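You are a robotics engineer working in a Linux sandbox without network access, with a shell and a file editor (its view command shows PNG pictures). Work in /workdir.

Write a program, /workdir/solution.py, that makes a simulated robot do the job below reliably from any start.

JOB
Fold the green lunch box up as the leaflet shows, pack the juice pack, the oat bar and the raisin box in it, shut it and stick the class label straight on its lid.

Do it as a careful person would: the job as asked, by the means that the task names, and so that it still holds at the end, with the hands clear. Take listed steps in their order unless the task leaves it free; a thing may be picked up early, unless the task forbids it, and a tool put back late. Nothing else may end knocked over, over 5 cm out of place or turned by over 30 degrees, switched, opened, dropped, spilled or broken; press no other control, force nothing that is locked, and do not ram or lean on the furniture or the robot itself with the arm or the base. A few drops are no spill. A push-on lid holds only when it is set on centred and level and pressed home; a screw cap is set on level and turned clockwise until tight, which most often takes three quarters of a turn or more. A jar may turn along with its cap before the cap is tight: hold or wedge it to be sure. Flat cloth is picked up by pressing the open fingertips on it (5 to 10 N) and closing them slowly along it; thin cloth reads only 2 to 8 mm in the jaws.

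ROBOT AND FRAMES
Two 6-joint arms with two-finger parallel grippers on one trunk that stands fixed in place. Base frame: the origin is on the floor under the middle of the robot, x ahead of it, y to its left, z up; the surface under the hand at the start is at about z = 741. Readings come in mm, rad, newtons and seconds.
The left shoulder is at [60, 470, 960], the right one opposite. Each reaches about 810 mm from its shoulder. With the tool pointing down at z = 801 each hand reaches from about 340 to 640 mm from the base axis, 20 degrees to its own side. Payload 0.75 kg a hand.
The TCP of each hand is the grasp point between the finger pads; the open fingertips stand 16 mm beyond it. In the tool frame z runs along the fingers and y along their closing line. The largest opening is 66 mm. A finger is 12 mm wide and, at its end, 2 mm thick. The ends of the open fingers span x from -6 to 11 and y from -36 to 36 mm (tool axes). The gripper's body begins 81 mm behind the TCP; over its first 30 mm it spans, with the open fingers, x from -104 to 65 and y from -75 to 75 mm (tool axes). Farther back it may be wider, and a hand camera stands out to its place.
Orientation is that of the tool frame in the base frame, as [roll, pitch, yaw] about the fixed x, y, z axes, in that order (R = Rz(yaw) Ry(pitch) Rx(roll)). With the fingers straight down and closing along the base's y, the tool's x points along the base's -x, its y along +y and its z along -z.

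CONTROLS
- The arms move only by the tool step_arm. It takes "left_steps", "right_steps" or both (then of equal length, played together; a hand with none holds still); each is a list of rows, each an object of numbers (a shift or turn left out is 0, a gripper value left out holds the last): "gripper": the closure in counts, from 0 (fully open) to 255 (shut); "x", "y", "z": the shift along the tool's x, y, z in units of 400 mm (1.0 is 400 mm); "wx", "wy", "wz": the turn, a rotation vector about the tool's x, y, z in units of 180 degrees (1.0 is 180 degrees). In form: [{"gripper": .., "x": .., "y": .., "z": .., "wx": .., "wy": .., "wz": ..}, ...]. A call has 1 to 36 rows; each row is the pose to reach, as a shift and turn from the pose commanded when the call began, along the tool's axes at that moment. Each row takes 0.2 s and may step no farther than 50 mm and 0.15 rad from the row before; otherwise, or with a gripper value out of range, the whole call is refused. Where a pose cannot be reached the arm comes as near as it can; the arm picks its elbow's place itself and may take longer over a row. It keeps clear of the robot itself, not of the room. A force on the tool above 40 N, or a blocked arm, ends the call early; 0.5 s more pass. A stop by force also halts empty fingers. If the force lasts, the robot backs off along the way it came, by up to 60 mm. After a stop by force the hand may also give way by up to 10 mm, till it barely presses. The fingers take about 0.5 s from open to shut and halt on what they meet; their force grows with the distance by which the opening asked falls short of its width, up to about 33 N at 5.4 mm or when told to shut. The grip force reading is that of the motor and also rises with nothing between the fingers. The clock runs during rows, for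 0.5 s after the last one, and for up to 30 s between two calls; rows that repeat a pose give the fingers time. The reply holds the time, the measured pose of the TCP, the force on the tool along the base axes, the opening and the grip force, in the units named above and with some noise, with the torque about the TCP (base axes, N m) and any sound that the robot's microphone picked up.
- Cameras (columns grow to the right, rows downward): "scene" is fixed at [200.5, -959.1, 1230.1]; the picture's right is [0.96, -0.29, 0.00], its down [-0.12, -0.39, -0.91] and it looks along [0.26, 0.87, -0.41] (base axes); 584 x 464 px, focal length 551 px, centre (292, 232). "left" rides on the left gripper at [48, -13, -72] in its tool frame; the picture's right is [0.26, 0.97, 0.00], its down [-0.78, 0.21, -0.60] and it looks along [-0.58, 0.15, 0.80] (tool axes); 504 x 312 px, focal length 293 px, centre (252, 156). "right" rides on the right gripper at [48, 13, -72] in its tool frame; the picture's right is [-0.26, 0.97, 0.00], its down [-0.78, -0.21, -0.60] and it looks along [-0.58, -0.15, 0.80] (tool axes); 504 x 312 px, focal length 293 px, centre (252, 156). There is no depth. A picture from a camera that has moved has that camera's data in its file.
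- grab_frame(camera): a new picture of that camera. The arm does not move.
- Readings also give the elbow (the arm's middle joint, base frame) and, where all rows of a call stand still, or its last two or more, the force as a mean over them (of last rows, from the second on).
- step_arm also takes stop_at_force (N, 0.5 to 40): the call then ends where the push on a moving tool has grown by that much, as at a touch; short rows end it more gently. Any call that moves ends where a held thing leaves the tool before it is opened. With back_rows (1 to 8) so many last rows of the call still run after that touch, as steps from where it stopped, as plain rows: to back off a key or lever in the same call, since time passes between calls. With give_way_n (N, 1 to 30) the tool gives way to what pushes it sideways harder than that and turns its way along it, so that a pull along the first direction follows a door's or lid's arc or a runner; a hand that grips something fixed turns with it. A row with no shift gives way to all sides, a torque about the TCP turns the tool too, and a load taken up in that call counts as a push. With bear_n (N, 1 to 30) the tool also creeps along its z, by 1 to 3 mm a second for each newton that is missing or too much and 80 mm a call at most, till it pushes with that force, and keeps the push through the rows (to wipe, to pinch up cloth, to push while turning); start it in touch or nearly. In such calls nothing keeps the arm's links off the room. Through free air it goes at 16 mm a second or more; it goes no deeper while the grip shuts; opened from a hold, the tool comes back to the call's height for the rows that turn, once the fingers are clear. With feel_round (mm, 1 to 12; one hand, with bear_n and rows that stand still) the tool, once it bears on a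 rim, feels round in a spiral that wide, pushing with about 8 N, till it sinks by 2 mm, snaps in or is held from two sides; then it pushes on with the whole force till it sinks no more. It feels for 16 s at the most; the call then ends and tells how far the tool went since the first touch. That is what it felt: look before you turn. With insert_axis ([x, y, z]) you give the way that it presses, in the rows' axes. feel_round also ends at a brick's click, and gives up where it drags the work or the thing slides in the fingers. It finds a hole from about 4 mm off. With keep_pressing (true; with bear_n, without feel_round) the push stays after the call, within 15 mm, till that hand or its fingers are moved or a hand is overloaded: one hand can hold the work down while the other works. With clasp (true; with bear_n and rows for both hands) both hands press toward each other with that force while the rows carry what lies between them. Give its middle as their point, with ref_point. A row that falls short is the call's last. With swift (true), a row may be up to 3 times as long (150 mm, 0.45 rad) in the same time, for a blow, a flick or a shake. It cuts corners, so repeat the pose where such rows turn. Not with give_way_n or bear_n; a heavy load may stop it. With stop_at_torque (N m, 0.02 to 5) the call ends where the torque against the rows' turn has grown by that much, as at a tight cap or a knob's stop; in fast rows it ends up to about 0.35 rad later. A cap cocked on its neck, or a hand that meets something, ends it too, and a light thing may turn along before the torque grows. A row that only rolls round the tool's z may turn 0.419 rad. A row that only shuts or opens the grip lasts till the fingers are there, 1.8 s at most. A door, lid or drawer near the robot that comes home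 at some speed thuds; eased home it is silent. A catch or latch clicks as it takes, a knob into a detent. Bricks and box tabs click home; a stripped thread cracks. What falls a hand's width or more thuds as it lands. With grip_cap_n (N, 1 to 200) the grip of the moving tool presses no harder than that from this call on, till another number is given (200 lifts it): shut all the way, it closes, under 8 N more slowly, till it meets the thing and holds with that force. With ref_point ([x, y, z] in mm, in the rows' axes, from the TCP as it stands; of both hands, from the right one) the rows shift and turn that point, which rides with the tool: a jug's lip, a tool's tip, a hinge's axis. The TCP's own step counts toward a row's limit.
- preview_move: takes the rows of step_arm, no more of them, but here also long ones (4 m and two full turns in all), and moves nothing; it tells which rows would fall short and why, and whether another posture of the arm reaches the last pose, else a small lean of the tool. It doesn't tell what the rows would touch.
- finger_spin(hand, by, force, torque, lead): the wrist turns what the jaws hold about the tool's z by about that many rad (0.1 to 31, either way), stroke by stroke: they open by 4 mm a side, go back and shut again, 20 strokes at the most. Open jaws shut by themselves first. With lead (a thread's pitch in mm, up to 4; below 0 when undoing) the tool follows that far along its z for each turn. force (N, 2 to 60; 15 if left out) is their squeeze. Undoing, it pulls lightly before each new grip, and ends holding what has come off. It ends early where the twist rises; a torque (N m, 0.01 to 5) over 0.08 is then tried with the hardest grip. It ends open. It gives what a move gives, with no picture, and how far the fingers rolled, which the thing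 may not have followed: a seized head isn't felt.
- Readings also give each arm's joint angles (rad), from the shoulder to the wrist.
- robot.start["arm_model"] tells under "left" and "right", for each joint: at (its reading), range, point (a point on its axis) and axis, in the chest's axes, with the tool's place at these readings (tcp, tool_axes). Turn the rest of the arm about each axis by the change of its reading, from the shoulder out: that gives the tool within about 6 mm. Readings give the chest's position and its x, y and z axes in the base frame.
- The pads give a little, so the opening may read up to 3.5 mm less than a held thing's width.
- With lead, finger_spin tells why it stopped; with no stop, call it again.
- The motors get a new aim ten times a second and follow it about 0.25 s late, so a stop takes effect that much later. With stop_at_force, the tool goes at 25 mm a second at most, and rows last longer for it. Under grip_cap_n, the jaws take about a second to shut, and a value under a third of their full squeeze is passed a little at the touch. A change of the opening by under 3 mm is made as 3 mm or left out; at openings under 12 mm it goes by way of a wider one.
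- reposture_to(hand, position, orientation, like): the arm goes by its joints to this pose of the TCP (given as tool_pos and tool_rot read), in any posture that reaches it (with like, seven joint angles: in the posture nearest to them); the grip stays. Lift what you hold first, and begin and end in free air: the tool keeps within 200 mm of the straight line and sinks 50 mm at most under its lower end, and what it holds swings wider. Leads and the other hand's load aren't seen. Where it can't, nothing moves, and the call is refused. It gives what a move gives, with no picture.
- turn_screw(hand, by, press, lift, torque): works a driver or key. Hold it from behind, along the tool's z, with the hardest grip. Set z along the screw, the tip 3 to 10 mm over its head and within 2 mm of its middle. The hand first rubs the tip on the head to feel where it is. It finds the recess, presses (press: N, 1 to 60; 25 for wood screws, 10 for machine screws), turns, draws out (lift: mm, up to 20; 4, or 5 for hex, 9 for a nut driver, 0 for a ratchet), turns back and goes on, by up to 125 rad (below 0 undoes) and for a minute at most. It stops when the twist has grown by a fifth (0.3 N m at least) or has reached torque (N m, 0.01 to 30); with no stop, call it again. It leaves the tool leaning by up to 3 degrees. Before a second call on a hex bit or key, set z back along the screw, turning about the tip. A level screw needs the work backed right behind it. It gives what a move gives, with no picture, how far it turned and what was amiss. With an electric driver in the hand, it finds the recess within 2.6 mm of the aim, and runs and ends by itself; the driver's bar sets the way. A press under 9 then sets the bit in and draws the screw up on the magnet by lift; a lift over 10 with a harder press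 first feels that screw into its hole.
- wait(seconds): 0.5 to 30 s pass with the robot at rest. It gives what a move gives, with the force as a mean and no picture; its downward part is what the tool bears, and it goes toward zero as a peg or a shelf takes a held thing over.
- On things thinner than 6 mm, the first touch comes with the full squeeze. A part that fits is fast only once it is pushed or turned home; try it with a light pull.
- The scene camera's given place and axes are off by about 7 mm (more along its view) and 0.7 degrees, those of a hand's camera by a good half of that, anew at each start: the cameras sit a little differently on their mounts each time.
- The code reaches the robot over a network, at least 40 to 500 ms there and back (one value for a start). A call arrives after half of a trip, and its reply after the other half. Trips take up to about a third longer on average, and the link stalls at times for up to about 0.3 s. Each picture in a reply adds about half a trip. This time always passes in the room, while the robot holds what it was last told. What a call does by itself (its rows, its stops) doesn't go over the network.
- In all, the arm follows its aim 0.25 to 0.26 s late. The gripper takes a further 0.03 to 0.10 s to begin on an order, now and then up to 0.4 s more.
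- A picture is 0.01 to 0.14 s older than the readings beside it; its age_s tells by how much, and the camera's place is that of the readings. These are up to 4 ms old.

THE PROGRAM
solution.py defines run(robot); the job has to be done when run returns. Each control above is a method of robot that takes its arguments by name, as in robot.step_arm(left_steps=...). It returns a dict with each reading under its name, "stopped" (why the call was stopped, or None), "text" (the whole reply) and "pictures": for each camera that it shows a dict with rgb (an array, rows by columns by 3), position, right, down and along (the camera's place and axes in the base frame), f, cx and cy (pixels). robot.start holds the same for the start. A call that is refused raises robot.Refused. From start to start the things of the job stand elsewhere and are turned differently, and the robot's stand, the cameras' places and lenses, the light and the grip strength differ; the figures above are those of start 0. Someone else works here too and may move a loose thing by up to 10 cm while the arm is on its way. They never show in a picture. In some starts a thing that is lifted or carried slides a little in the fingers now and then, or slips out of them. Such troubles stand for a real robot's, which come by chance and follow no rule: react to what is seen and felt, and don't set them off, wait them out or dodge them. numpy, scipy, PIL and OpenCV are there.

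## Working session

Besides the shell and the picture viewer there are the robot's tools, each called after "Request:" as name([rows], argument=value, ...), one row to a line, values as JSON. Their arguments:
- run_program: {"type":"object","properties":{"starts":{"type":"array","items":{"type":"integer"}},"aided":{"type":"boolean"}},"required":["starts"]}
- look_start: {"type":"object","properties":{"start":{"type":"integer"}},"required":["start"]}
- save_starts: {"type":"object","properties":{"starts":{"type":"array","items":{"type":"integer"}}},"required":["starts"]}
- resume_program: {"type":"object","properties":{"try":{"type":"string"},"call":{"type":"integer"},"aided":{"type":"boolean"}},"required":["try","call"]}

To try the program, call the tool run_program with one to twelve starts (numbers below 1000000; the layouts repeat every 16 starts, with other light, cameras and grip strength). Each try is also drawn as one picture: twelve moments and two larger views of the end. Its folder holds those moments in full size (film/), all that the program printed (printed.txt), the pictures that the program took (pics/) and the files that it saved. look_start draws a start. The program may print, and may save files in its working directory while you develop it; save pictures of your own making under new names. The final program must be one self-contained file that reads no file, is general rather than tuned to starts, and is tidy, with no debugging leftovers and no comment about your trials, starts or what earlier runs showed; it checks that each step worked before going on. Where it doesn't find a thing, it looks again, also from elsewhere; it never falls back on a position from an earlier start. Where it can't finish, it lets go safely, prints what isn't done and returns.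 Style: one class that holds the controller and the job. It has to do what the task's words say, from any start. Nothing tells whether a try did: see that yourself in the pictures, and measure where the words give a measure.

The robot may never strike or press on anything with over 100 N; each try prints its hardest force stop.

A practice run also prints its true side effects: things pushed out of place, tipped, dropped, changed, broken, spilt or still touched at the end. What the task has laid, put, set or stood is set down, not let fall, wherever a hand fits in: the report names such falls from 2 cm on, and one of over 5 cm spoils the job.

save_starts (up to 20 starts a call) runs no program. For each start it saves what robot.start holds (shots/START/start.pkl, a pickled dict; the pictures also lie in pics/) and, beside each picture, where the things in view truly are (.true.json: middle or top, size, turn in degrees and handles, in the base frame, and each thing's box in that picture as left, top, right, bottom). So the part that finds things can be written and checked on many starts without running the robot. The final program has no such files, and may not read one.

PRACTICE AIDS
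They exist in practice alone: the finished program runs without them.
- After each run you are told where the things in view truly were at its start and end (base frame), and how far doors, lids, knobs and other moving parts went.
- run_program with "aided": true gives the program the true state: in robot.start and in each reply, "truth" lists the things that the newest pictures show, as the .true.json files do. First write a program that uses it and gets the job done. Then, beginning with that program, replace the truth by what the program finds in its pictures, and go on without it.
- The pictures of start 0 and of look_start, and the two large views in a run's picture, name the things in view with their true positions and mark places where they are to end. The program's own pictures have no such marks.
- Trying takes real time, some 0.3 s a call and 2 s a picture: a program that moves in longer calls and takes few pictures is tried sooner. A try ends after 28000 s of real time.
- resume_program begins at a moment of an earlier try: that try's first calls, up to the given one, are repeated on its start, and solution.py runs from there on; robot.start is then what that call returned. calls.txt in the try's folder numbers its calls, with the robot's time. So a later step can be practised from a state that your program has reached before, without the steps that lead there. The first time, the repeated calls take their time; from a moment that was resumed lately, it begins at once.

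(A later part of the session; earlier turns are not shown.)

```bash
cd /workdir; cat dev/src/60_fold.py
```

```text
    # ---- Folding ----

    def across(self, name, along=0.0, flip=1, pitch=0.0, base=None):
        """Gives a maker of waypoints in the plane across a crease.

        Its point is (outward, upward) from the crease, and its lean is the direction from the
        fingertips to the wrist, counted like the crease's angle. Pitch leans the hand along the crease.
        """
        panel = self.panels[name]
        base = self.panel_poses()[panel.parent] if base is None else base
        plane = np.array([panel.out, Z])

        def waypoint(point, lean, opening, finger=0):
            back = polar(1, lean) @ plane
            origin = panel.pivot + along * panel.axis + point @ plane + 4.9 * abs(sin(pitch)) * back
            pose = frame(origin, -back * cos(pitch) - panel.axis * sin(pitch), flip * polar(1, lean + 90) @ plane)
            return self.at_tip(base @ pose, opening, finger * flip)
        return waypoint

    def carried_by(self, name):
        return [key for key, panel in self.panels.items() if self.panels[name].index in panel.chain]

    def pose_of(self, name, angles):
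        return self.panel_poses(self.bent(angles))[name]

    @staticmethod
    def spring_back(peak):
        """The angle that a crease keeps of the largest that it was bent to."""
        return 0.64 * peak - 7

    @staticmethod
    def there_and_back(pose, there, back):
        """The poses on the way through some key rows of numbers, and those on the way on through some more."""
        return [pose(*row) for row in through(*there)], [pose(*row) for row in through(there[-1], *back)]

    def grip_legs(self, name, edge, heading, flip, poses, back=(), slacks=(), axis=None, depth=17.0, opening=30.0):
        """Takes a panel by its faces at a point of its edge, with the wrist toward heading, and leads it through poses.

        With slack, the hand stays behind the panel by that angle about the axis, and only the outer fingertip pushes it.
        """
        grip = frame(vec(*edge, CARD / 2), -vec(*polar(1, heading), 0), flip * Z)
        first = poses[0] @ grip
        first[:3, 3] = apply(self.panel_poses()[name], grip[:3, 3])
        aside = first @ shift(-flip * np.clip((first[2, 3] - self.state[TABLE] - 12) / 2, 5, opening / 2) * Y)
        reach = min(depth, (aside[2, 3] - self.state[TABLE] - 4) / max(-first[2, 2], 0.01))
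        grip = grip @ shift(depth * Z)
        axis = self.panels[name].axis if axis is None else axis
        behind = shift(-CARD / 2 * Z) @ grip
        lead = [self.at_tip(pose @ turn(axis, -slack, behind[:3, 3]) @ behind, 4 + depth * sin(min(slack, 90)) + slack / 15, OUTER * flip)
                if slack else self.at_tip(pose @ grip, 0) for pose, slack in itertools.zip_longest(poses, slacks)]
        return dict(enter=[self.at_tip(aside @ shift(ahead * Z), wide, OUTER * flip)
                           for ahead, wide in ((-50, opening + 20), (-12, opening), (reach, opening))],
                    grip=[self.at_tip(blend(first @ shift(reach * Z), poses[0] @ grip, 0.7), 9), lead[0]],
                    lead=lead[1:],
                    ease=[self.at_tip(pose @ grip, 0) for pose in back],
                    leave=[self.at_tip([*poses, *back][-1] @ grip @ shift(-out * Z), wide)
                           for out, wide in ((0, 12), (0, 24), (depth + 12, 24), (depth + 55, OPEN))])

    def lead(self, legs, push=0.0, early=False, dwell=SETTING_TIME):
        """Runs the legs of a grip on a panel's faces, with a push (N) where it turns back. False if it did not get that far."""
        try:
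            self.move(legs['enter'], stride=12)
            self.move(legs['grip'], stride=8, dwell=2)
            if not self.holds_card():
                self.move(legs['enter'][::-1], stride=15)
                return False
            self.move(legs['lead'], push=push * early)
            self.move(legs['lead'][-1:] * 2, push=push)
            self.wait(dwell)
            self.move(legs['ease'] + legs['leave'][:2], dwell=2)
            self.move(legs['leave'][2:], stride=20)
            return True
        except Setback:
            self.let_go()
            return False

    def bending(self, name, plan, variants, moving=None, push=0.0, early=False, **more):
        """The stroke that takes a panel so far over that it springs back to where it is wanted."""
        def act(legs, peak, **_):
            self.expect({name: self.spring_back(peak) if self.lead(legs, push, early) else self.angle(name)})
        return Stroke(f'fold the {name}', plan, act, variants, moving or self.carried_by(name), **more)

    def sliding(self, places):
        """Slides the box along places by its front wall."""
        now = self.angle('front')

        def plan(angles, x, lean, flip):
            poses = [self.pose_of('front', {'front': a}) for a in spread(*angles, 6)]
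            poses += list(standing(places, self.state[TABLE]) @ inv(self.footing()) @ poses[-1])
            return self.grip_legs('front', (x, -112.7), lean - 90, flip, poses, depth=20 if self.packed else 24)

        def act(legs, **_):
            if self.lead(legs, dwell=0.5 if now > 80 else SETTING_TIME):
                self.state = self.placed(places[-1])
            self.expect({'front': max(now, 45)}, 25)

        angles = [(now, max(now, 87))] if now > 50 else [(max(now, 39), 90), (62, 90), (55, 60)] if now > 16 else ()
        variants = choices(angles=angles, x=(28, -28), lean=(0, 25, -25), flip=(1, -1))
        variants += [dict(variant, lean=variant['x']) for variant in choices(angles=angles, x=(45, -45), flip=(1, -1))]
        return self.moving_along(Stroke('slide the box', plan, act, variants if self.angle('lid') < 20 else []))

    def dragging(self, places):
        """Drags the box along places under the fingertips; it cannot be turned that way."""
        spot = vec(0, 0, LID_TOP) if 'lid' in self.done else vec(0, 30 * (self.angle('back') < 40), CARD)

        def plan(pitch, heading):
            poses = standing(places, self.state[TABLE]) @ shift(spot) @ turn(Z, heading) @ frame(-pitch * X, vec(sin(pitch), 0, -cos(pitch)), Y)
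            return dict(enter=[self.at_tip(shift(height * Z) @ poses[0], OPEN) for height in (80, 8, 1)],
                        lead=[self.at_tip(pose, OPEN) for pose in poses],
                        leave=[self.at_tip(shift(height * Z) @ poses[-1], OPEN) for height in (5, 90)])

        def act(legs, **_):
            self.move(legs['enter'], stride=15)
            self.move(legs['lead'][:1], push=10, dwell=1)
            self.move(legs['lead'], stride=15, push=10)
            self.move(legs['leave'])
            self.state = self.placed(places[-1])
            self.review(slide=20)

        variants = choices(pitch=(0,), heading=(90, -90)) + choices(pitch=(28,), heading=range(0, 360, 45))
        return self.moving_along(Stroke('drag the box', plan, act, variants if 'lid' in self.done or not self.packed else []))

    def pinching(self, ear):
        """Bends a flat ear up: one finger pins the card behind the crease, the other lifts the edge."""
        dips = (2.6, 3.2, 2.0, 2.6, 3.8, 1.4)
        dip = dips[self.tries[f'lift the {ear}'] % len(dips)]
        panel = self.panels[ear]

        def plan(tilt, **place):
            at = self.across(ear, 78 * self.panels[panel.parent].out @ panel.axis, base=self.footing(), **place)
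            lean, heel = 90 + max(self.angle(ear) - 16, -dip), vec(-10, CARD / 2)
            return dict(enter=[at(heel + polar(height, lean), lean, OPEN, INNER) for height in (75, 20, 7)],
                        touch=[at(heel + polar(1, lean), lean, OPEN, INNER)],
                        press=[at(heel, lean, OPEN, INNER)],
                        lift=[(at(heel, a, 60.8 - 0.08 * (a - 90), INNER)[0], 0) for a in spread(lean, 90 + tilt, 7.6)],
                        leave=[at(heel + (0, 3), 85 + tilt, 60, INNER), at(heel + (0, 6), 110, OPEN, INNER),
                               at(heel + (15, 0) + polar(80, 110), 110, OPEN, INNER)])

        def act(legs, **_):
            self.move(legs['enter'], stride=15)
            self.settle(legs['enter'][-1], 1.2)
            with contextlib.suppress(Setback):
                self.move(legs['touch'], stride=4)
                self.move(legs['press'], dwell=2, push=18)
                self.move(legs['lift'][:1], stride=OPEN, dwell=3, push=18, grip_cap_n=9)
                self.move(legs['lift'][1:], swing=8, push=15)
                if self.width() > 45:
                    self.wait(SETTING_TIME / 2)
            self.insist(legs['leave'], grip_cap_n=FULL_GRIP)
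            self.expect({ear: 28}, 25, slide=6)

        return Stroke(f'lift the {ear}', plan, act, choices(tilt=(52, 45), pitch=(0, 12, -12), flip=(1, -1)), [ear])

    def raising_front(self):
        def plan(peak, start, x, lean, flip):
            ways = self.there_and_back(lambda angle: self.pose_of('front', {'front': angle}),
                                       [[max(self.angle('front'), start)], [peak]], [[88]])
            return self.grip_legs('front', (x, -112.7), lean - 90, flip, *ways)

        return self.bending('front', plan, choices(peak=(147, 140), start=(38, 62), x=(35, -35), lean=(0, 25, -25), flip=(1, -1)), push=20)

    def turning_ear(self, name):
        """While the ear is turned, the far end of its wall is pressed on the table, so that the box does not turn along."""
        wall = self.panels[name].parent
        x, y = self.panels[name].out[0], self.panels[wall].out[1]

        def plan(peak, lean, flip):
            footing = self.footing()
            ways = self.there_and_back(
                lambda angle, upright, heel: footing @ turn(-x * Y, heel, 100 * x * X) @ inv(footing) @ self.pose_of(name, {name: angle, wall: upright}),
                [(self.angle(name), self.angle(wall), 0), (90, 80, 3), (peak, 80, 6)], [(95, 87, 2), (self.spring_back(peak), 84, 0)])
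            edge = np.interp(lean, (0, 40), (131, 145)) * x, np.interp(lean, (0, 40), (103.5, 95.5)) * y
            return self.grip_legs(name, edge, y * (90 - x * lean), flip, *ways, depth=20)

        peaks, leans = ((142,), (10, 25, -5)) if wall == 'front' else ((130, 120, 110), (45, 43, 50))
        return self.bending(name, plan, choices(peak=peaks, lean=leans, flip=(1, -1)))

    def heeling(self, side):
        """Heels the tray over on the crease of a side wall, by the front ear, so that the table bends the crease."""
        x, outer, ear = SIDES[side], self.panels[f'{side} outer'], f'{side} front ear'

        def plan(peak, lean, flip):
            footing, now = self.footing(), (self.angle('front'), self.angle(ear))
            ways = self.there_and_back(
                lambda wall, angle, heel: footing @ turn(-outer.axis, heel, outer.pivot) @ inv(footing) @ self.pose_of(ear, {'front': wall, ear: angle}),
                [(*now, 0), (90, 90, 0), (90, 90, peak)], [(90, 90, 0), (85, now[1], 0)])
            return self.grip_legs(ear, (125 * x, -107), -90 - x * lean, flip, *ways, depth=32)

        return self.bending(f'{side} outer', plan, choices(peak=(53,), lean=(0, -10), flip=(1, -1)), self.panels, push=8,
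                            support=170 * x * X[None], swept=self.sweep(self.carried_by('back'), [{}], [turn(-outer.axis, a, outer.pivot) for a in range(10, 60, 6)]))

    def creasing(self, side):
        """Takes a side wall so deep that the fingers span its two upper creases, and bends the lowest one alone."""
        name = f'{side} outer'

        def plan(peak, **place):
            at, angle, rest = self.across(name, **place), self.angle(name), self.spring_back(peak) + 2
            lean = max(angle + 3, 28)

            def under(depth, gap):
                return at(np.maximum(polar(123, angle) - polar(depth, lean) - polar(gap, lean + 90), 1), lean, OPEN, OUTER)

            def holding(angle, opening=0, radius=45):
                return at(polar(radius, angle), angle, opening)

            return dict(enter=[under(-45, 8), under(-8, 14), under(78, np.clip(angle - 15, 5, 14))],
                        grip=[holding(lean + 7, 6), holding(lean + 7)],
                        lead=[holding(a) for a in spread(lean + 7, peak, 6)],
                        ease=[holding(a) for a in spread(peak, rest, 6)],
                        leave=[holding(rest, 14), holding(rest, 36), holding(rest, 36, 135), holding(rest, OPEN, 175)])

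        x = SIDES[side]
        return self.bending(name, plan, choices(peak=(94,), along=(6 * x,), pitch=(0, 10 * x), flip=(1, -1)))

    def rolling(self, side):
        """Curls a side wall up by its edge, pushes it down inside with one fingertip, and squeezes and leans it into its slots.

        On the way the push passes from the outer fingertip to the inner one. Meanwhile the jaws move alone and drag the box inward,
        which keeps the wall up.
        """
        names = [f'{side} {part}' for part in ('outer', 'top', 'inner')]
        x, inner = SIDES[side], names[-1]

        def plan(pitch, flip):
            keys = np.vstack([through((66, 4, 4, 0), (88, 17, 15, 0), (85, 38, 17, 0)),
                              (86, 44, 19, 8.5), (86, 50, 21, 17), through((86, 56, 23, 25), (87, 54, 36, 100), spacing=25)])
            legs = self.grip_legs(inner, (221 * x, 0), 90 - x * (90 + pitch), flip,
                                  [self.pose_of(inner, dict(zip(names, key))) for key in keys], slacks=keys[:, 3], depth=27)
            del legs['leave']
            at = self.across(names[0], 0, flip, x * pitch, self.footing())
            low = self.across(names[0], 6 * x, flip, x * (pitch + 4), self.footing())

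            def pushing(slope, out):
                tip = vec(-4, 63.5) + polar(out, 180 + slope)
                return at(tip, 88, 4 - tip[0], INNER)

            return dict(legs, swap=[at(vec(-33, 64), 77, 7, OUTER), at(vec(-40, 63.5), 102, 7, INNER), at(vec(-40, 63), 102, 62, INNER),
                                    at(vec(-40, 59), 84, 62, INNER), at(vec(-40, 52), 86, 62, INNER)],
                        push=[pushing(22, 40), pushing(40, 44), pushing(55, 46)],
                        rock=[at(vec(-3.4, 18), lean, 0) for lean in (106, 90)],
                        squeeze=[at(vec(-3.4, 18), 90, 0)],
                        regrip=[low(vec(-4, 16), 90, opening) for opening in (14, 0)],
                        lean=[(low(vec(-8, 16), 90 + lean, 8 + 40 * sin(lean), INNER)[0], 0) for lean in np.arange(4, 37, 3.5)],
                        leave=[low(vec(4, height), 90, OPEN, OUTER) for height in (22, 110)])

        def act(legs, **_):
            clicks = self.clicks
            try:
                self.roll(legs)
            except Setback:
                self.let_go()
            if self.clicks < clicks + 2:
                self.review(dict(zip(names, (95, 85, 125))), slide=20)
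            if self.clicks >= clicks + 2 or self.clicks > clicks and self.angle(names[0]) > 84:
                self.done.add(side)
                self.state = self.bent(self.locked_creases())
                free = ~np.isin(range(STATES), [self.panels[name].index for name in self.locked_creases()])
                self.covariance = self.covariance * np.outer(free, free) + np.diag(~free)
                self.review(slide=15)

        return Stroke(f'lock the {side} wall', plan, act, choices(pitch=(22, 26), flip=(x, -x)), names + ['front'],
                      after=self.righting() if self.angle('back') < 82 and not self.locked_creases() else None)

    def roll(self, legs):
        """Runs the legs that roll a side wall in, till both of its tabs have clicked."""
        clicks, held = self.clicks, sum(opening == 0 for _, opening in legs['lead'])
        self.move(legs['enter'], stride=12)
        self.move(legs['grip'], stride=8, dwell=2)
        if not self.holds_card():
            raise Setback('the fingers missed the wall')
        self.move(legs['lead'][:held])
        self.insist(legs['lead'][held - 1:held + 3], push=8, dwell=1)
        self.bear_down(legs['lead'][held + 3:] + legs['swap'] + legs['push'], 14, stride=3.5, swing=5, dwell=1)
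        self.insist(legs['squeeze'], stride=8, dwell=3, push=10)
        for push in (10, 16, 22, 22):
            if self.width() > 10:
                self.insist(legs['rock'], swing=2, dwell=5, push=push)
        for _ in range(4 * (6 < self.width() < 10)):
            self.insist(legs['regrip'], dwell=2)
            self.insist(legs['regrip'][-1:], dwell=3, push=20)
            for i, (pose, _) in enumerate(legs['lean']):
                latched = self.clicks >= clicks + 2
                self.insist([(pose, 0)], swing=0.1, push=21 + 1.2 * i)
                if latched:
                    break
            if self.clicks >= clicks + 2:
                self.insist([(pose, self.width() + 20)], dwell=3, push=self.push / 2)
                break
            self.insist(legs['lean'][::-1] + legs['regrip'][-1:], swing=1, push=10)
        self.insist(legs['leave'])

    def holds_card(self):
        return 1.0 < self.width() < 5.0

    def locked_creases(self):
        """The creases that the locked walls hold fast, with their angles."""
        return {f'{side} {part}' if part in SIDE_PANELS else part: angle for side in self.done & set(SIDES) for part, angle in LOCKED.items()}

    def tray_strokes(self):
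        """The strokes that can come next in folding the tray."""
        if self.angle('back') < 40:
            if 19 < self.angle('front') < 72:
                return [self.raising_front()]
            wall = 'front' if self.angle('front') < 72 else 'back'
            ears = sorted((f'{side} {wall} ear' for side in SIDES), key=self.angle, reverse=True)
            return [self.raising_by(ear) for ear in ears if wall == 'front' or self.angle(ear) > self.angle(ears[0]) - 6]
        strokes = []
        for side in SIDES:
            ears = [name for name in (f'{side} front ear', f'{side} back ear') if self.angle(name) < 52]
            if ears:
                strokes += map(self.turning_ear, ears)
            elif self.angle(f'{side} outer') < 33:
                strokes.append(self.heeling(side) if self.angle(f'{side} outer') < 15 else self.creasing(side))
        return strokes or [self.rolling(side) for side in SIDES if side not in self.done]

    def sweep(self, names, angles, poses=(np.eye(4),)):
        """Points (in the box frame) that these panels pass, with the creases at each of the angles and the box at each of the poses."""
        others = set(self.panels) - set(names)
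        points = apply(inv(self.footing()), np.vstack([self.cloud(self.box_bodies(self.bent(some), others)) for some in angles]))
        return thinned(np.vstack([apply(pose, points) for pose in poses]), 16)

    def recover(self, setback):
        """Sets down what the hand still holds, frees the fingers, and looks at the box anew."""
        if self.load and not isinstance(setback, Slipped):
            with contextlib.suppress(Setback):
                self.perform(self.load.put_back(), may_shift=False)
        self.let_go()
        self.review(slide=20)

    def raising_by(self, ear):
        """The crease of a long wall is too stiff to be pinched up, so the wall is led by an ear."""
        wall = self.panels[ear].parent
        x, y = self.panels[ear].out[0], self.panels[wall].out[1]

        def plan(peak, lean, flip):
            start = max(self.angle(wall) + 3, 18)
            bends = max(self.angle(ear), 64 - 1.2 * start), 5, -12
            ways = self.there_and_back(lambda angle: self.pose_of(ear, {wall: angle, ear: np.interp(angle, (start, 90, 145), bends)}),
                                       [[start], [peak]], [[self.spring_back(peak)]])
            edge = np.interp(lean, (42, 85), (133, 146)) * x, np.interp(lean, (42, 85), (102, 86)) * y
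            return self.grip_legs(ear, edge, y * (90 - x * lean), flip, *ways, depth=22)

        if self.angle(ear) + self.angle(wall) < 25:
            return self.pinching(ear)
        if wall == 'front':
            return self.bending(wall, plan, choices(peak=(65,), lean=(35, 60, 85), flip=(1, -1)), push=4)
        return self.bending(wall, plan, choices(peak=(145, 142), lean=(35, 42), flip=(1, -1)), push=18,
                            swept=self.sweep(self.carried_by('lid'), [{wall: angle} for angle in range(8, 140, 6)]))

    def righting(self):
        """Sets the back wall upright by an ear. While it leans out, its ears stand too high for the side walls to close over them."""
        def plan(side, lean, flip):
            x, name = SIDES[side], f'{side} back ear'
            ways = self.there_and_back(lambda back, ear: self.pose_of(name, {'back': back, name: ear}),
                                       [(self.angle('back'), max(self.angle(name), 78)), (92, 95)], [(86, 85)])
            return self.grip_legs(name, (132 * x, 103), 90 - x * lean, flip, *ways, depth=16)

        def act(legs, **_):
            self.lead(legs, push=3)
            self.expect({'back': 82}, 15)

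        return Stroke('right the back wall', plan, act, choices(lean=(32, 45, 22), side=list(SIDES), flip=(1, -1)),
                      [f'{side} {part}' for side in SIDES for part in ('back ear', 'inner')])
```

Request:
resume_program(try="101_start4", call=828, aided=true)

```text
start 4: the program ran to its end; ended at 1706 s after 6 calls; force stops 0; side effects: none; picture: runs/110_start4/film.png
truly, at the start (base frame, mm): green lunch box middle [355.0, -97.0, 744.0], turned -100.0 degrees; juice pack middle [627.0, -315.0, 758.0], turned 110.0 degrees; green lunch box inside top [359.0, -98.0, 746.0], turned -100.0 degrees; oat bar middle [361.0, -508.0, 751.0], turned -81.0 degrees; raisin box middle [355.0, -367.0, 752.0], turned -63.0 degrees; class label middle [623.0, 246.0, 818.0], turned -86.0 degrees; green lunch box left outer wall middle [377.0, 29.0, 744.0], turned to -0.0 degrees (shut 90.0, open 0.0); green lunch box left wall top middle [382.0, 60.0, 744.0], turned to 0.0 degrees (shut 90.0, open 0.0); green lunch box left front ear middle [295.0, 33.0, 744.0], turned to -0.0 degrees (shut 90.0, open 0.0); green lunch box left inner wall middle [387.0, 92.0, 744.0], turned to 0.0 degrees (shut 90.0, open 0.0); green lunch box right inner wall middle [323.0, -286.0, 744.0], turned to 0.0 degrees (shut 90.0, open 0.0); green lunch box right wall top middle [329.0, -255.0, 744.0], turned to 0.0 degrees (shut 90.0, open 0.0); green lunch box left back ear middle [456.0, 6.0, 744.0], turned to 0.0 degrees (shut 90.0, open 0.0); green lunch box right outer wall middle [334.0, -223.0, 744.0], turned to -0.0 degrees (shut 90.0, open 0.0); green lunch box front wall middle [274.0, -83.0, 744.0], turned to -0.0 degrees (shut 90.0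, open 0.0); green lunch box right back ear middle [416.0, -228.0, 744.0], turned to 0.0 degrees (shut 90.0, open 0.0)
truly, at the end (base frame, mm): juice pack middle [352.0, -281.0, 761.0], turned 32.0 degrees; class label middle [623.0, 246.0, 818.0], turned -86.0 degrees; green lunch box tuck flap middle [376.0, -209.0, 858.0], turned to 72.5 degrees (shut 90.0, open 0.0); green lunch box right lid wing middle [332.0, -298.0, 821.0], turned to 87.8 degrees (shut 90.0, open 0.0); green lunch box right wall top middle [327.0, -303.0, 803.0], turned to 77.3 degrees (shut 90.0, open 0.0); green lunch box lid middle [412.0, -258.0, 837.0], turned to 47.7 degrees (shut 90.0, open 0.0); green lunch box right inner wall middle [330.0, -301.0, 775.0], turned to 101.8 degrees (shut 90.0, open 0.0); green lunch box right outer wall middle [324.0, -305.0, 774.0], turned to 89.7 degrees (shut 90.0, open 0.0); green lunch box front wall middle [373.0, -204.0, 773.0], turned to 90.6 degrees (shut 90.0, open 0.0); green lunch box back wall middle [435.0, -291.0, 773.0], turned to 91.3 degrees (shut 90.0, open 0.0); green lunch box left lid wing middle [475.0, -195.0, 821.0], turned to 87.8 degrees (shut 90.0, open 0.0); green lunch box left wall top middle [482.0, -192.0, 803.0], turned to 83.3 degrees (shut 90.0, open 0.0); green lunch box left outer wall middle [484.0, -190.0, 774.0], turned to 89.6 degrees (shut 90.0, open 0.0)
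truly, parts that move: green lunch box left outer wall turns from 90 (shut) to 0 (open) degrees: -0 at the start, -0 to 89.6 on the way, 89.6 at the end; green lunch box left wall top turns from 90 (shut) to 0 (open) degrees: 0 at the start, 0 to 83.3 on the way, 83.3 at the end; green lunch box left front ear turns from 90 (shut) to 0 (open) degrees: -0 at the start, -0 to -0 on the way, -0 at the end; green lunch box left inner wall turns from 90 (shut) to 0 (open) degrees: 0 at the start, 0 to 0 on the way, 0 at the end; green lunch box right inner wall turns from 90 (shut) to 0 (open) degrees: 0 at the start, 0 to 101.8 on the way, 101.8 at the end; green lunch box right wall top turns from 90 (shut) to 0 (open) degrees: 0 at the start, 0 to 77.3 on the way, 77.3 at the end; green lunch box left back ear turns from 90 (shut) to 0 (open) degrees: 0 at the start, 0 to 0 on the way, 0 at the end; green lunch box right outer wall turns from 90 (shut) to 0 (open) degrees: -0 at the start, -0 to 89.7 on the way, 89.7 at the end
```

```bash
cd /workdir; N=90 dev/o.sh XXXX
```

```text
# 110_start4
obs0 833 srr ok 165/180 mv 10 0 tip:1 ba:93 lid:46 fl:75 | fr=91 lid=48 fl=72 lt=83 lw=88 rt=77 ri=102
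test:2175 perform:2110 perform:958 get_ready:2112 get_ready:1078 make_way:1022 slide_graph:1064 vstack:292 ValueError('need at least one array to concatenate')
== MARK end 834 t 1705.2 cpu 3
```

```bash
cd /workdir; cat dev/core.py; cat dev/mock.py
```

```text
import glob,pickle,json,sys,time
SRC=''.join(open(f).read() for f in sorted(glob.glob('/workdir/dev/src/*.py')))
open('/tmp/core_all.py','w').write(SRC)
exec(compile(SRC,'/tmp/core_all.py','exec'))
np.set_printoptions(precision=2,suppress=True,linewidth=200)
def fake(start): return LunchBoxJob(SimpleNamespace(start=start))
def overlay(j,v,state=None,k=2):
    state=j.state if state is None else state
    im=cv2.resize(np.uint8(np.clip(v.rgb,0,255))[...,::-1],None,fx=k,fy=k,interpolation=cv2.INTER_CUBIC)
    P,u,n,w,_=j.edges(v,state,j.panels)
    if len(u):
        o,c=j.match(v,u,n,1)
        for a,oo,cc in zip(u,o,c): cv2.circle(im,tuple(map(int,np.round((a+.5)*k-.5))),1,(0,255,255) if cc>.2 and abs(oo)<2 else (0,0,255),-1)
    return im
def sheet(ims,cols,out='/tmp/m.png'):
    h=max(i.shape[0] for i in ims);w=max(i.shape[1] for i in ims)
    W=np.zeros((h*((len(ims)+cols-1)//cols),w*min(cols,len(ims)),3),np.uint8)
    for k,i in enumerate(ims): W[h*(k//cols):][:i.shape[0],w*(k%cols):][:,:i.shape[1]]=i
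    cv2.imwrite(out,W)
def truth(i):
    T={}
    for f in glob.glob(f'/workdir/shots/{i}/pics/*.true.json'):
        for t in json.load(open(f))['things']: T[t['name']]=t
    return T
class Replay:
    def __init__(s,name):
        s.dir=min(glob.glob(f'/workdir/runs/{name}*'),key=len); s.log=pickle.load(open(s.dir+'/log.pkl','rb')); s.j=fake(next(iter(s.log['pics'].values()))['reply']); s.j.workers=list(HANDS)
    def view(s,n,cam):
        e=s.log['pics'][n,cam]; s.j.reply=e['reply']
        F=sorted(glob.glob(s.dir+'/pics/*.png'),key=lambda f:int(f.split('/')[-1].split('_')[0])); K=[int(l.split()[0]) for l in open(s.dir+'/calls.txt') if 'grab_frame' in l]; f=F[K.index(n)-len(K)]; assert cam in f.split('/')[-1]
        return s.j.prepare(cam,dict(e['pic'],rgb=cv2.imread(f)[...,::-1]))
    def load(s,k):
        o=s.o=s.log['obs'][k]; j=s.j; j.state=o['state'].copy(); j.covariance=o['cov'].copy(); j.casts={c:list(x)*5 for c,x in o['casts'].items()}
        j.things={n:SimpleNamespace(body=solid(c),pose=p) for n,(c,p) in pickle.loads(o['things']).items()}
        return [s.view(*v) for v in o['views']]
    def at(s,mark):
        d=pickle.loads(s.log['ck'][mark]); s.j.__dict__.update(d); j=s.j
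        for h in HANDS: j.reply=dict(j.reply,**{h+'_joint angles':np.insert(j.aim[h]*JOINT_SIGN[h],2,0)})
        return j
# mock.py start... : runs solution.py's test on a kinematic stand-in (no physics, predictions are believed)
import sys,os,pickle,glob,json,time
D='/tmp/mock'+sys.argv[1]; os.makedirs(D,exist_ok=True); os.chdir(D)
def one(i):
    G={}; exec(compile(open(os.environ.get('SOL','/workdir/solution.py')).read(),'/workdir/solution.py','exec'),G); globals().update({k:v for k,v in G.items() if k not in('print','__builtins__')})
    J=G['LunchBoxJob']; T={}
    for f in glob.glob(f'/workdir/shots/{i}/pics/*.true.json'):
        for t in json.load(open(f))['things']: T[t['name']]=t
    TAB=[(-7,135),(31,279),(54,147),(14,157),(-1,120),(55,105),(12,164),(12,133),(52,226),(14,145),(54,136),(4,115),(15,194),(0,219),(-13,119),(12,211)]
    b0=[t for f in glob.glob(f'/workdir/shots/{i%16}/pics/*.true.json') for t in json.load(open(f))['things'] if t['name']=='green lunch box'][0]; b1=T['green lunch box']
    BENCH=shift(vec(*b1['centre'])-1.5*Z)@turn(Z,TAB[i%16][0]+b1['yaw']-b0['yaw'])@shift(-TAB[i%16][1]*X); G['BENCH']=BENCH
    class R:
        class Refused(Exception): pass
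        def __init__(s):
            s.start=pickle.load(open(f'/workdir/shots/{i}/start.pkl','rb')); s.start['truth']=list(T.values()); s.L=dict(s.start,text='t:',truth=[]); j=J(s); s.cmd=j.command; s.q=j.aim; s.pics=0
        def put(s,h):
            P=s.cmd[h]; s.L=dict(s.L,**{h+'_tool_pos':list(P[:3,3]),h+'_tool_rot':list(Rotation.from_matrix(P[:3,:3]).as_euler('xyz')),h+'_joint angles':np.insert(s.q[h]*JOINT_SIGN[h],2,0)}); return s.L
        def goto(s,h,P,near):
            s.cmd[h]=P; q=min((J.inverse(h,[P],b)[0] for b in(1,-1)),key=lambda q:norm(q-near)); s.q[h]=q-J.lag(q,0)
        def reposture_to(s,hand,position,orientation,like):
            P=shift(position);P[:3,:3]=Rotation.from_euler('xyz',orientation).as_matrix(); s.goto(hand,P,np.delete(like,2)*JOINT_SIGN[hand]); return s.put(hand)
        def step_arm(s,**k):
            for h in HANDS:
                B=s.cmd[h]
                for r in k.get(h+'_steps',[]):
                    P=B@shift(400*vec(r['x'],r['y'],r['z']))@turn(180*vec(r['wx'],r['wy'],r['wz']))
                    if max(norm(P[:3,3]-s.cmd[h][:3,3])/50,norm(turn_between(P,s.cmd[h]))/8.59)>1+2*k.get('swift',0): raise s.Refused('row too long')
                    s.goto(h,P,s.q[h]); s.L['t']=round(s.L['t']+.2,1); s.L['text']='heard: click' if s.doing.startswith('lock') else 't:'; s.L[h+'_gripper_width']=max(8 if s.doing.startswith('lock') else next((v[0] for n,v in FOOD.items() if n in s.doing),s.min_w),66*(1-r['gripper']/255))
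                s.put(h)
                p=apply(inv(BENCH),apply(J.links(h,s.q[h])[-1],TIP))
                if s.doing.startswith('feel') and p[2]<0 and p[0]>0 and p[1]>-640: s.L[h+'_joint angles']=np.insert(J.inverse(h,[shift(-p[2]*Z)@J.links(h,s.q[h])[-1]],1)[0]*JOINT_SIGN[h],2,0)
            return s.L
        min_w=2.2; doing=''
        def wait(s,**k): return s.L
        def grab_frame(s,camera): s.pics+=1; return dict(pictures=s.start['pictures'])
    def observe(s,views,*a,**k):
        s.quality=(1,1)
        if s.table is None: b=T['green lunch box']; s.state[:3]=vec(*b['centre'])-1.5*Z; s.state[YAW]=b['yaw']; s.got=1
        return True
    TH=pickle.load(open(f'/workdir/shots/{i}/things.pkl','rb'))
    def P(t): return shift(vec(*t['centre']))@turn(Z,t['yaw'])
    TH.update({n:(corners(*np.outer(FOOD[n],(-.5,.5))),P(T[n])) for n in FOOD},feeder=(np.vstack([FEEDER,LABEL]),P(T['class label'])))
    seek=J.seek
    def seek2(s,n): s.had=dict(getattr(s,'had',{}),**s.things); seek(s,n)
    J.seek=seek2
    def give(s,n):
        if s.table is None: s.things[n]=SimpleNamespace(body=solid(TH[n][0],14),pose=TH[n][1])
        elif n not in s.things: s.things[n]=getattr(s,'had',{}).get(n) or SimpleNamespace(body=solid(TH[n][0],14),pose=TH[n][1])
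        s.had=dict(getattr(s,'had',{}),**s.things); return True
    J.find_leaflet=lambda s,v:give(s,'leaflet'); J.find=lambda s,v,n,*a:give(s,n); J.glimpse=lambda s,v,n,*a:(1,s.had[n].pose if n in s.had else TH[n][1]); J.find_box=lambda s,v:s.observe(v)
    J.observe=observe; prep=J.prepare; cache={}
    J.prepare=lambda s,c,p: cache.get(c) or cache.setdefault(c,prep(s,c,p))
    r=R(); G['MOCK']=r
    if G['CKPT']:
        d=pickle.loads(zlib.decompress(base64.b85decode(G['CKPT']))); r.cmd=d['command']; r.q=d['aim']
        for h in HANDS: r.put(h)
        r.start=dict(r.L)
    t=time.time(); G['run'](r); o=open('out.txt').read().split('\n')
    print('START',i,'cpu',round(time.time()-t),'pics',r.pics); print('\n'.join(l for l in o if os.environ.get('V') or not l.startswith(('obs','  mv','  !'))))
for i in sys.argv[1:]: one(int(i))
```

```bash
cd /workdir; cat dev/src/10_arm.py
```

```text
    # ---- Kinematics and motion ----

    @staticmethod
    def links(hand, q):
        """Poses of the waist, upper arm, forearm, rolled forearm, wrist and tool."""
        q = np.degrees(q)
        offset = np.degrees(ELBOW_OFFSET)
        waist = shift(SHOULDER[hand]) @ turn(Z, q[0])
        upper = waist @ turn(Y, q[1] + offset)
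        fore = upper @ shift(UPPER_ARM * Z) @ turn(Y, q[2] - offset)
        rolled = fore @ shift(FOREARM * Z) @ turn(Z, q[3])
        wrist = rolled @ turn(Y, q[4])
        return waist, upper, fore, rolled, wrist, wrist @ shift(HAND * Z) @ turn(Z, q[5])

    def forward(self, hand, q):
        return self.links(hand, q)[-1]

    @staticmethod
    def inverse(hand, poses, bend):
        """Joint angles for each pose, with the wrist bent down (bend = 1) or up (-1)."""
        poses = np.asarray(poses)
        x, y, z = np.moveaxis(poses[..., :3, 3] - HAND * poses[..., :3, 2] - SHOULDER[hand], -1, 0)
        waist = np.arctan2(y, x)
        elbow = np.arccos(np.clip((x * x + y * y + z * z - UPPER_ARM ** 2 - FOREARM ** 2) / (2 * UPPER_ARM * FOREARM), -1, 1))
        shoulder = np.arctan2(np.hypot(x, y), z) - np.arctan2(FOREARM * np.sin(elbow), UPPER_ARM + FOREARM * np.cos(elbow))
        x, y, z = np.moveaxis(poses[..., :3, :3], (-2, -1), (0, 1))
        x, y = x * np.cos(waist) + y * np.sin(waist), y * np.cos(waist) - x * np.sin(waist)
        x, z = x * np.cos(shoulder + elbow) - z * np.sin(shoulder + elbow), z * np.cos(shoulder + elbow) + x * np.sin(shoulder + elbow)
        return np.stack([waist, shoulder - ELBOW_OFFSET, elbow + ELBOW_OFFSET, np.arctan2(bend * y[2], bend * x[2]),
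                         bend * np.arccos(np.clip(z[2], -1, 1)), np.arctan2(bend * z[1], -bend * z[0])], -1)

    @staticmethod
    def joint_room(qs):
        """How far (rad) a run of postures keeps from the joints' ends, from a straight wrist and from a jump."""
        room = np.minimum(np.minimum(qs - JOINT_LOW, JOINT_HIGH - qs), np.abs(qs[..., 4:5]) - 0.2).min((-2, -1))
        return np.minimum(room, 0.8 - np.abs(np.diff(qs, axis=-2)).max((-2, -1), initial=0))

    @staticmethod
    def lag(q, direction):
        """How far the soft joints stay behind their aim, by friction and by the arm's weight."""
        _, upper, fore, rolled, _, tool = LunchBoxJob.links('left', np.r_[0, q[1:]])
        hand = np.cross(tool[:3, :3] @ vec(-10, 0, 85), -0.00736 * Z)
        elbow = hand[1] + 0.01128 * (rolled[0, 3] - fore[0, 3])
        shoulder = elbow + 0.0207 * (fore[0, 3] - upper[0, 3])
        sag = vec(0, 2.89 * shoulder, 2.03 * elbow, 15 * hand @ fore[:3, 2], 10 * hand @ rolled[:3, 1], 40 * hand @ tool[:3, 2])
        return (direction * vec(2.5, 3.6 + 1.5 * abs(shoulder), 5.5, 2.5, 4, 2.5) - sag) / 1000

    def offsets(self, hand):
        """The true joint angles less their readings."""
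        return np.radians(self.state[BLOCK[hand]:BLOCK[hand] + 6])

    def read_pose(self, hand):
        pose = shift(self.reply[hand + '_tool_pos'])
        pose[:3, :3] = Rotation.from_euler('xyz', self.reply[hand + '_tool_rot']).as_matrix()
        return pose

    def read_joints(self, hand):
        return np.delete(np.array(self.reply[hand + '_joint angles'], float), 2) * JOINT_SIGN[hand]

    def posture(self, hand):
        return self.read_joints(hand) + self.offsets(hand)

    def tool(self):
        """Where the working hand truly is."""
        return self.forward(self.hand, self.posture(self.hand))

    def width(self):
        return self.reply[self.hand + '_gripper_width']

    def reposture(self, hand, q):
        pose = self.forward(hand, q)
        self.call('reposture_to', hand=hand, position=pose[:3, 3].tolist(), like=np.insert(q * JOINT_SIGN[hand], 2, 0).tolist(),
                  orientation=Rotation.from_matrix(pose[:3, :3]).as_euler('xyz').tolist())
        self.command[hand], self.aim[hand] = pose, self.read_joints(hand)
        self.adrift.discard(hand)

    def drive(self, hand, qs, openings, **options):
        """Runs a hand through postures (as read), one a row, aiming ahead by the joints' lag."""
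        poses = []
        for q in qs:
            self.friction[hand] = np.clip(self.friction[hand] + (q - self.aim[hand]) / 0.001, -1, 1)
            self.aim[hand] = q
            poses.append(self.forward(hand, q + self.lag(q, self.friction[hand])))
        poses, openings = self.rows([(self.command[hand], self.opening[hand])] + list(zip(poses, openings)),
                                    *(1 + 2 * options.get('swift', False)) * vec(49, 8.4))
        openings = self.in_steps(self.opening[hand], openings)
        for first in range(0, len(poses), 36):
            base, rows = self.command[hand], []
            for pose, opening in zip(poses[first:first + 36], openings[first:]):
                values = np.r_[apply(inv(base), pose[:3, 3]) / 400, turn_between(base, pose) / 180,
                               np.clip(255 * (1 - opening / OPEN), 0, 255)]
                rows.append(dict(zip(('x', 'y', 'z', 'wx', 'wy', 'wz', 'gripper'), values.tolist())))
            self.call('step_arm', **{hand + '_steps': rows}, **options)
            self.command[hand], self.opening[hand] = pose, opening
            if self.reply['stopped']:
                self.command[hand], self.aim[hand] = self.read_pose(hand), self.read_joints(hand)
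                self.push = 0.0
                self.adrift.add(hand)
                raise (Slipped if 'left the tool' in self.reply['stopped'] else Setback)(self.reply['stopped'])

    @staticmethod
    def rows(waypoints, stride=32.0, swing=6.0):
        """Cuts the way between (pose, opening) waypoints into rows; the first waypoint is left out."""
        poses, openings = [], []
        for (a, wide_a), (b, wide_b) in zip(waypoints, waypoints[1:]):
            n = int(np.ceil(max(norm(b[:3, 3] - a[:3, 3]) / stride, norm(turn_between(a, b)) / swing,
                                abs(wide_b - wide_a) / min(stride, 22), 0.01)))
            for share in np.arange(1, n + 1) / n:
                poses.append(blend(a, b, share))
                openings.append(wide_a + share * (wide_b - wide_a))
        return poses, openings

    def move(self, waypoints, stride=32.0, swing=6.0, dwell=0, push=0.0, **options):
        """Moves the working hand through (true pose, opening) waypoints; by the last it presses down with push (N)."""
        hand = self.hand
        q = self.aim[hand] + self.offsets(hand)
        q -= self.push * self.give(q)
        poses, openings = self.rows([(self.forward(hand, q), self.opening[hand])] + list(waypoints), stride, swing)
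        qs = self.inverse(hand, poses + poses[-1:] * dwell, np.sign(q[4]))
        if self.joint_room(np.vstack([q, qs])) < -0.1:
            raise Setback('the hand cannot follow the way')
        qs += [force * self.give(q) for q, force in zip(qs, np.linspace(push and self.push, push, len(qs) + 1)[1:])]
        self.push = push
        self.drive(hand, qs - self.offsets(hand), openings + openings[-1:] * dwell, **options)

    def insist(self, waypoints, **how):
        """A move in which card may slide out from between the fingers."""
        for waypoint in waypoints:
            for _ in range(6):
                with contextlib.suppress(Slipped):
                    self.move([waypoint], **how)
                    break

    def settle(self, waypoint, tolerance=1.0):
        """Takes out what is left of the servo error at a waypoint in free air."""
        for _ in range(4):
            if np.abs(apply(self.tool(), TIP) - apply(waypoint[0], TIP)).max() < tolerance:
                return
            self.aim[self.hand] = self.read_joints(self.hand)
            self.move([waypoint])

    def give(self, q):
        """How far the joints yield to one newton on the fingertips from below."""
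        links = self.links(self.hand, q)
        tip = apply(links[-1], TIP)
        return SOFTNESS * [np.cross(tip - link[:3, 3], -Z) @ link[:3, axis] for link, axis in zip(links, JOINT_AXES)]

    @staticmethod
    def in_steps(present, openings):
        """The gripper makes no change under 3 mm, so it is led to its last opening in larger ones."""
        result = [openings[-1]]
        for opening in openings[-2::-1]:
            change = opening - result[0]
            result.insert(0, result[0] if abs(change) < 1.7 else result[0] + np.sign(change) * max(abs(change), 3.3))
        for i, opening in enumerate(result):
            if abs(opening - present) >= 3 or opening in (0, OPEN):
                break
            result[i] = present
        return result

    def bear_down(self, waypoints, most, **how):
        """A move against springy card, with as much push (N) as it takes to keep the fingertips at their height."""
        for waypoint in waypoints:
            push = self.push
            self.insist([waypoint], push=push, **how)
            wanted = np.clip(push + self.held_up(waypoint) / self.softness(), 0, most)
            if abs(self.held_up(waypoint)) > 2.5 and wanted != push:
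                self.insist([waypoint], push=wanted)

    def wait(self, seconds):
        self.call('wait', seconds=seconds)

    def softness(self):
        """How far (mm) the fingertips yield to one newton from below."""
        q = self.posture(self.hand)
        return apply(self.tool() - self.forward(self.hand, q + self.give(q)), TIP)[2]

    def held_up(self, waypoint):
        """How far the fingertips stand above a waypoint."""
        return apply(self.tool() - waypoint[0], TIP)[2]

    def call(self, control, **arguments):
        try:
            self.reply = getattr(self.robot, control)(**arguments)
        except self.robot.Refused as refusal:
            raise Setback(str(refusal)) from None
        self.clicks += sum(line.count('click') for line in self.reply['text'].splitlines() if line.startswith('heard'))
```

```bash
cd /workdir; cat > /tmp/t.py <<'E'
exec(open('/workdir/dev/core.py').read())
r=Replay('110'); j=r.at('end'); j.load=None
print(j.workers, j.state[:3], j.state[YAW], j.angle('lid'), j.angle('flap'))
st=j.curling_flap()
panels=j.cloud(j.box_bodies(without=st.moving)); print(st.moving)
for v in st.variants:
    poses,op=j.course(st.plan(**v))
    for hand in HANDS:
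      for b in(1,-1):
        qs=j.inverse(hand,poses,b); room=j.joint_room(qs)
        if room>-0.2: print(v,hand,b,round(room,2),min(j.gap(j.arm_bodies(hand,q,o),j.obstacles(hand,(),PARKED)) for q,o in zip(qs,op)),[round(j.clearance(hand,q,None,panels)) for q in qs])
E
python3 /tmp/t.py
```

```text
['left', 'right'] [ 401.37 -251.53  738.81] 1655.1457979359614 45.73632314694182 74.86386659891977
['flap']
{'peak': np.float64(92.26367685305817), 'lean': 0, 'flip': 1} right 1 0.05 -8.572981436862655 [12, 17, 23, 23, 24, 30, 30, 30, 30, 30, 30, 30, 30, 23, 24, 24, 24, 28, 30, 30, 30, 30, 30, 30, 30, 30, 30, 30, 30, 30]
{'peak': np.float64(92.26367685305817), 'lean': 0, 'flip': -1} right 1 0.06 -10.372539667126013 [8, 10, 11, 13, 15, 13, 12, 13, 14, 14, 15, 16, 17, 18, 18, 20, 20, 20, 21, 22, 21, 22, 23, 24, 24, 24, 21, 18, 15, 10]
{'peak': np.float64(92.26367685305817), 'lean': 30, 'flip': 1} right 1 0.31 -29.932056108090343 [12, 18, 23, 24, 24, 30, 30, 30, 30, 30, 22, 18, 21, 17, 9, 2, 2, 8, 15, 21, 28, 30, 30, 30, 30, 30, 30, 30, 30, 30]
{'peak': np.float64(92.26367685305817), 'lean': 30, 'flip': 1} right -1 0.06 -29.932056108090354 [12, 18, 23, 24, 24, 30, 30, 30, 30, 30, 22, 18, 21, 17, 9, 2, 2, 8, 15, 21, 28, 30, 30, 30, 30, 30, 30, 30, 30, 30]
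{'peak': np.float64(92.26367685305817), 'lean': 30, 'flip': -1} right 1 0.32 -29.13540163038372 [12, 18, 23, 24, 24, 30, 30, 30, 30, 30, 22, 18, 21, 21, 19, 13, 13, 18, 23, 29, 30, 30, 30, 30, 30, 30, 30, 30, 30, 30]
{'peak': np.float64(92.26367685305817), 'lean': 30, 'flip': -1} right -1 0.07 -29.13540163038376 [12, 18, 23, 24, 24, 30, 30, 30, 30, 30, 22, 18, 21, 21, 19, 13, 13, 18, 23, 29, 30, 30, 30, 30, 30, 30, 30, 30, 30, 30]
```

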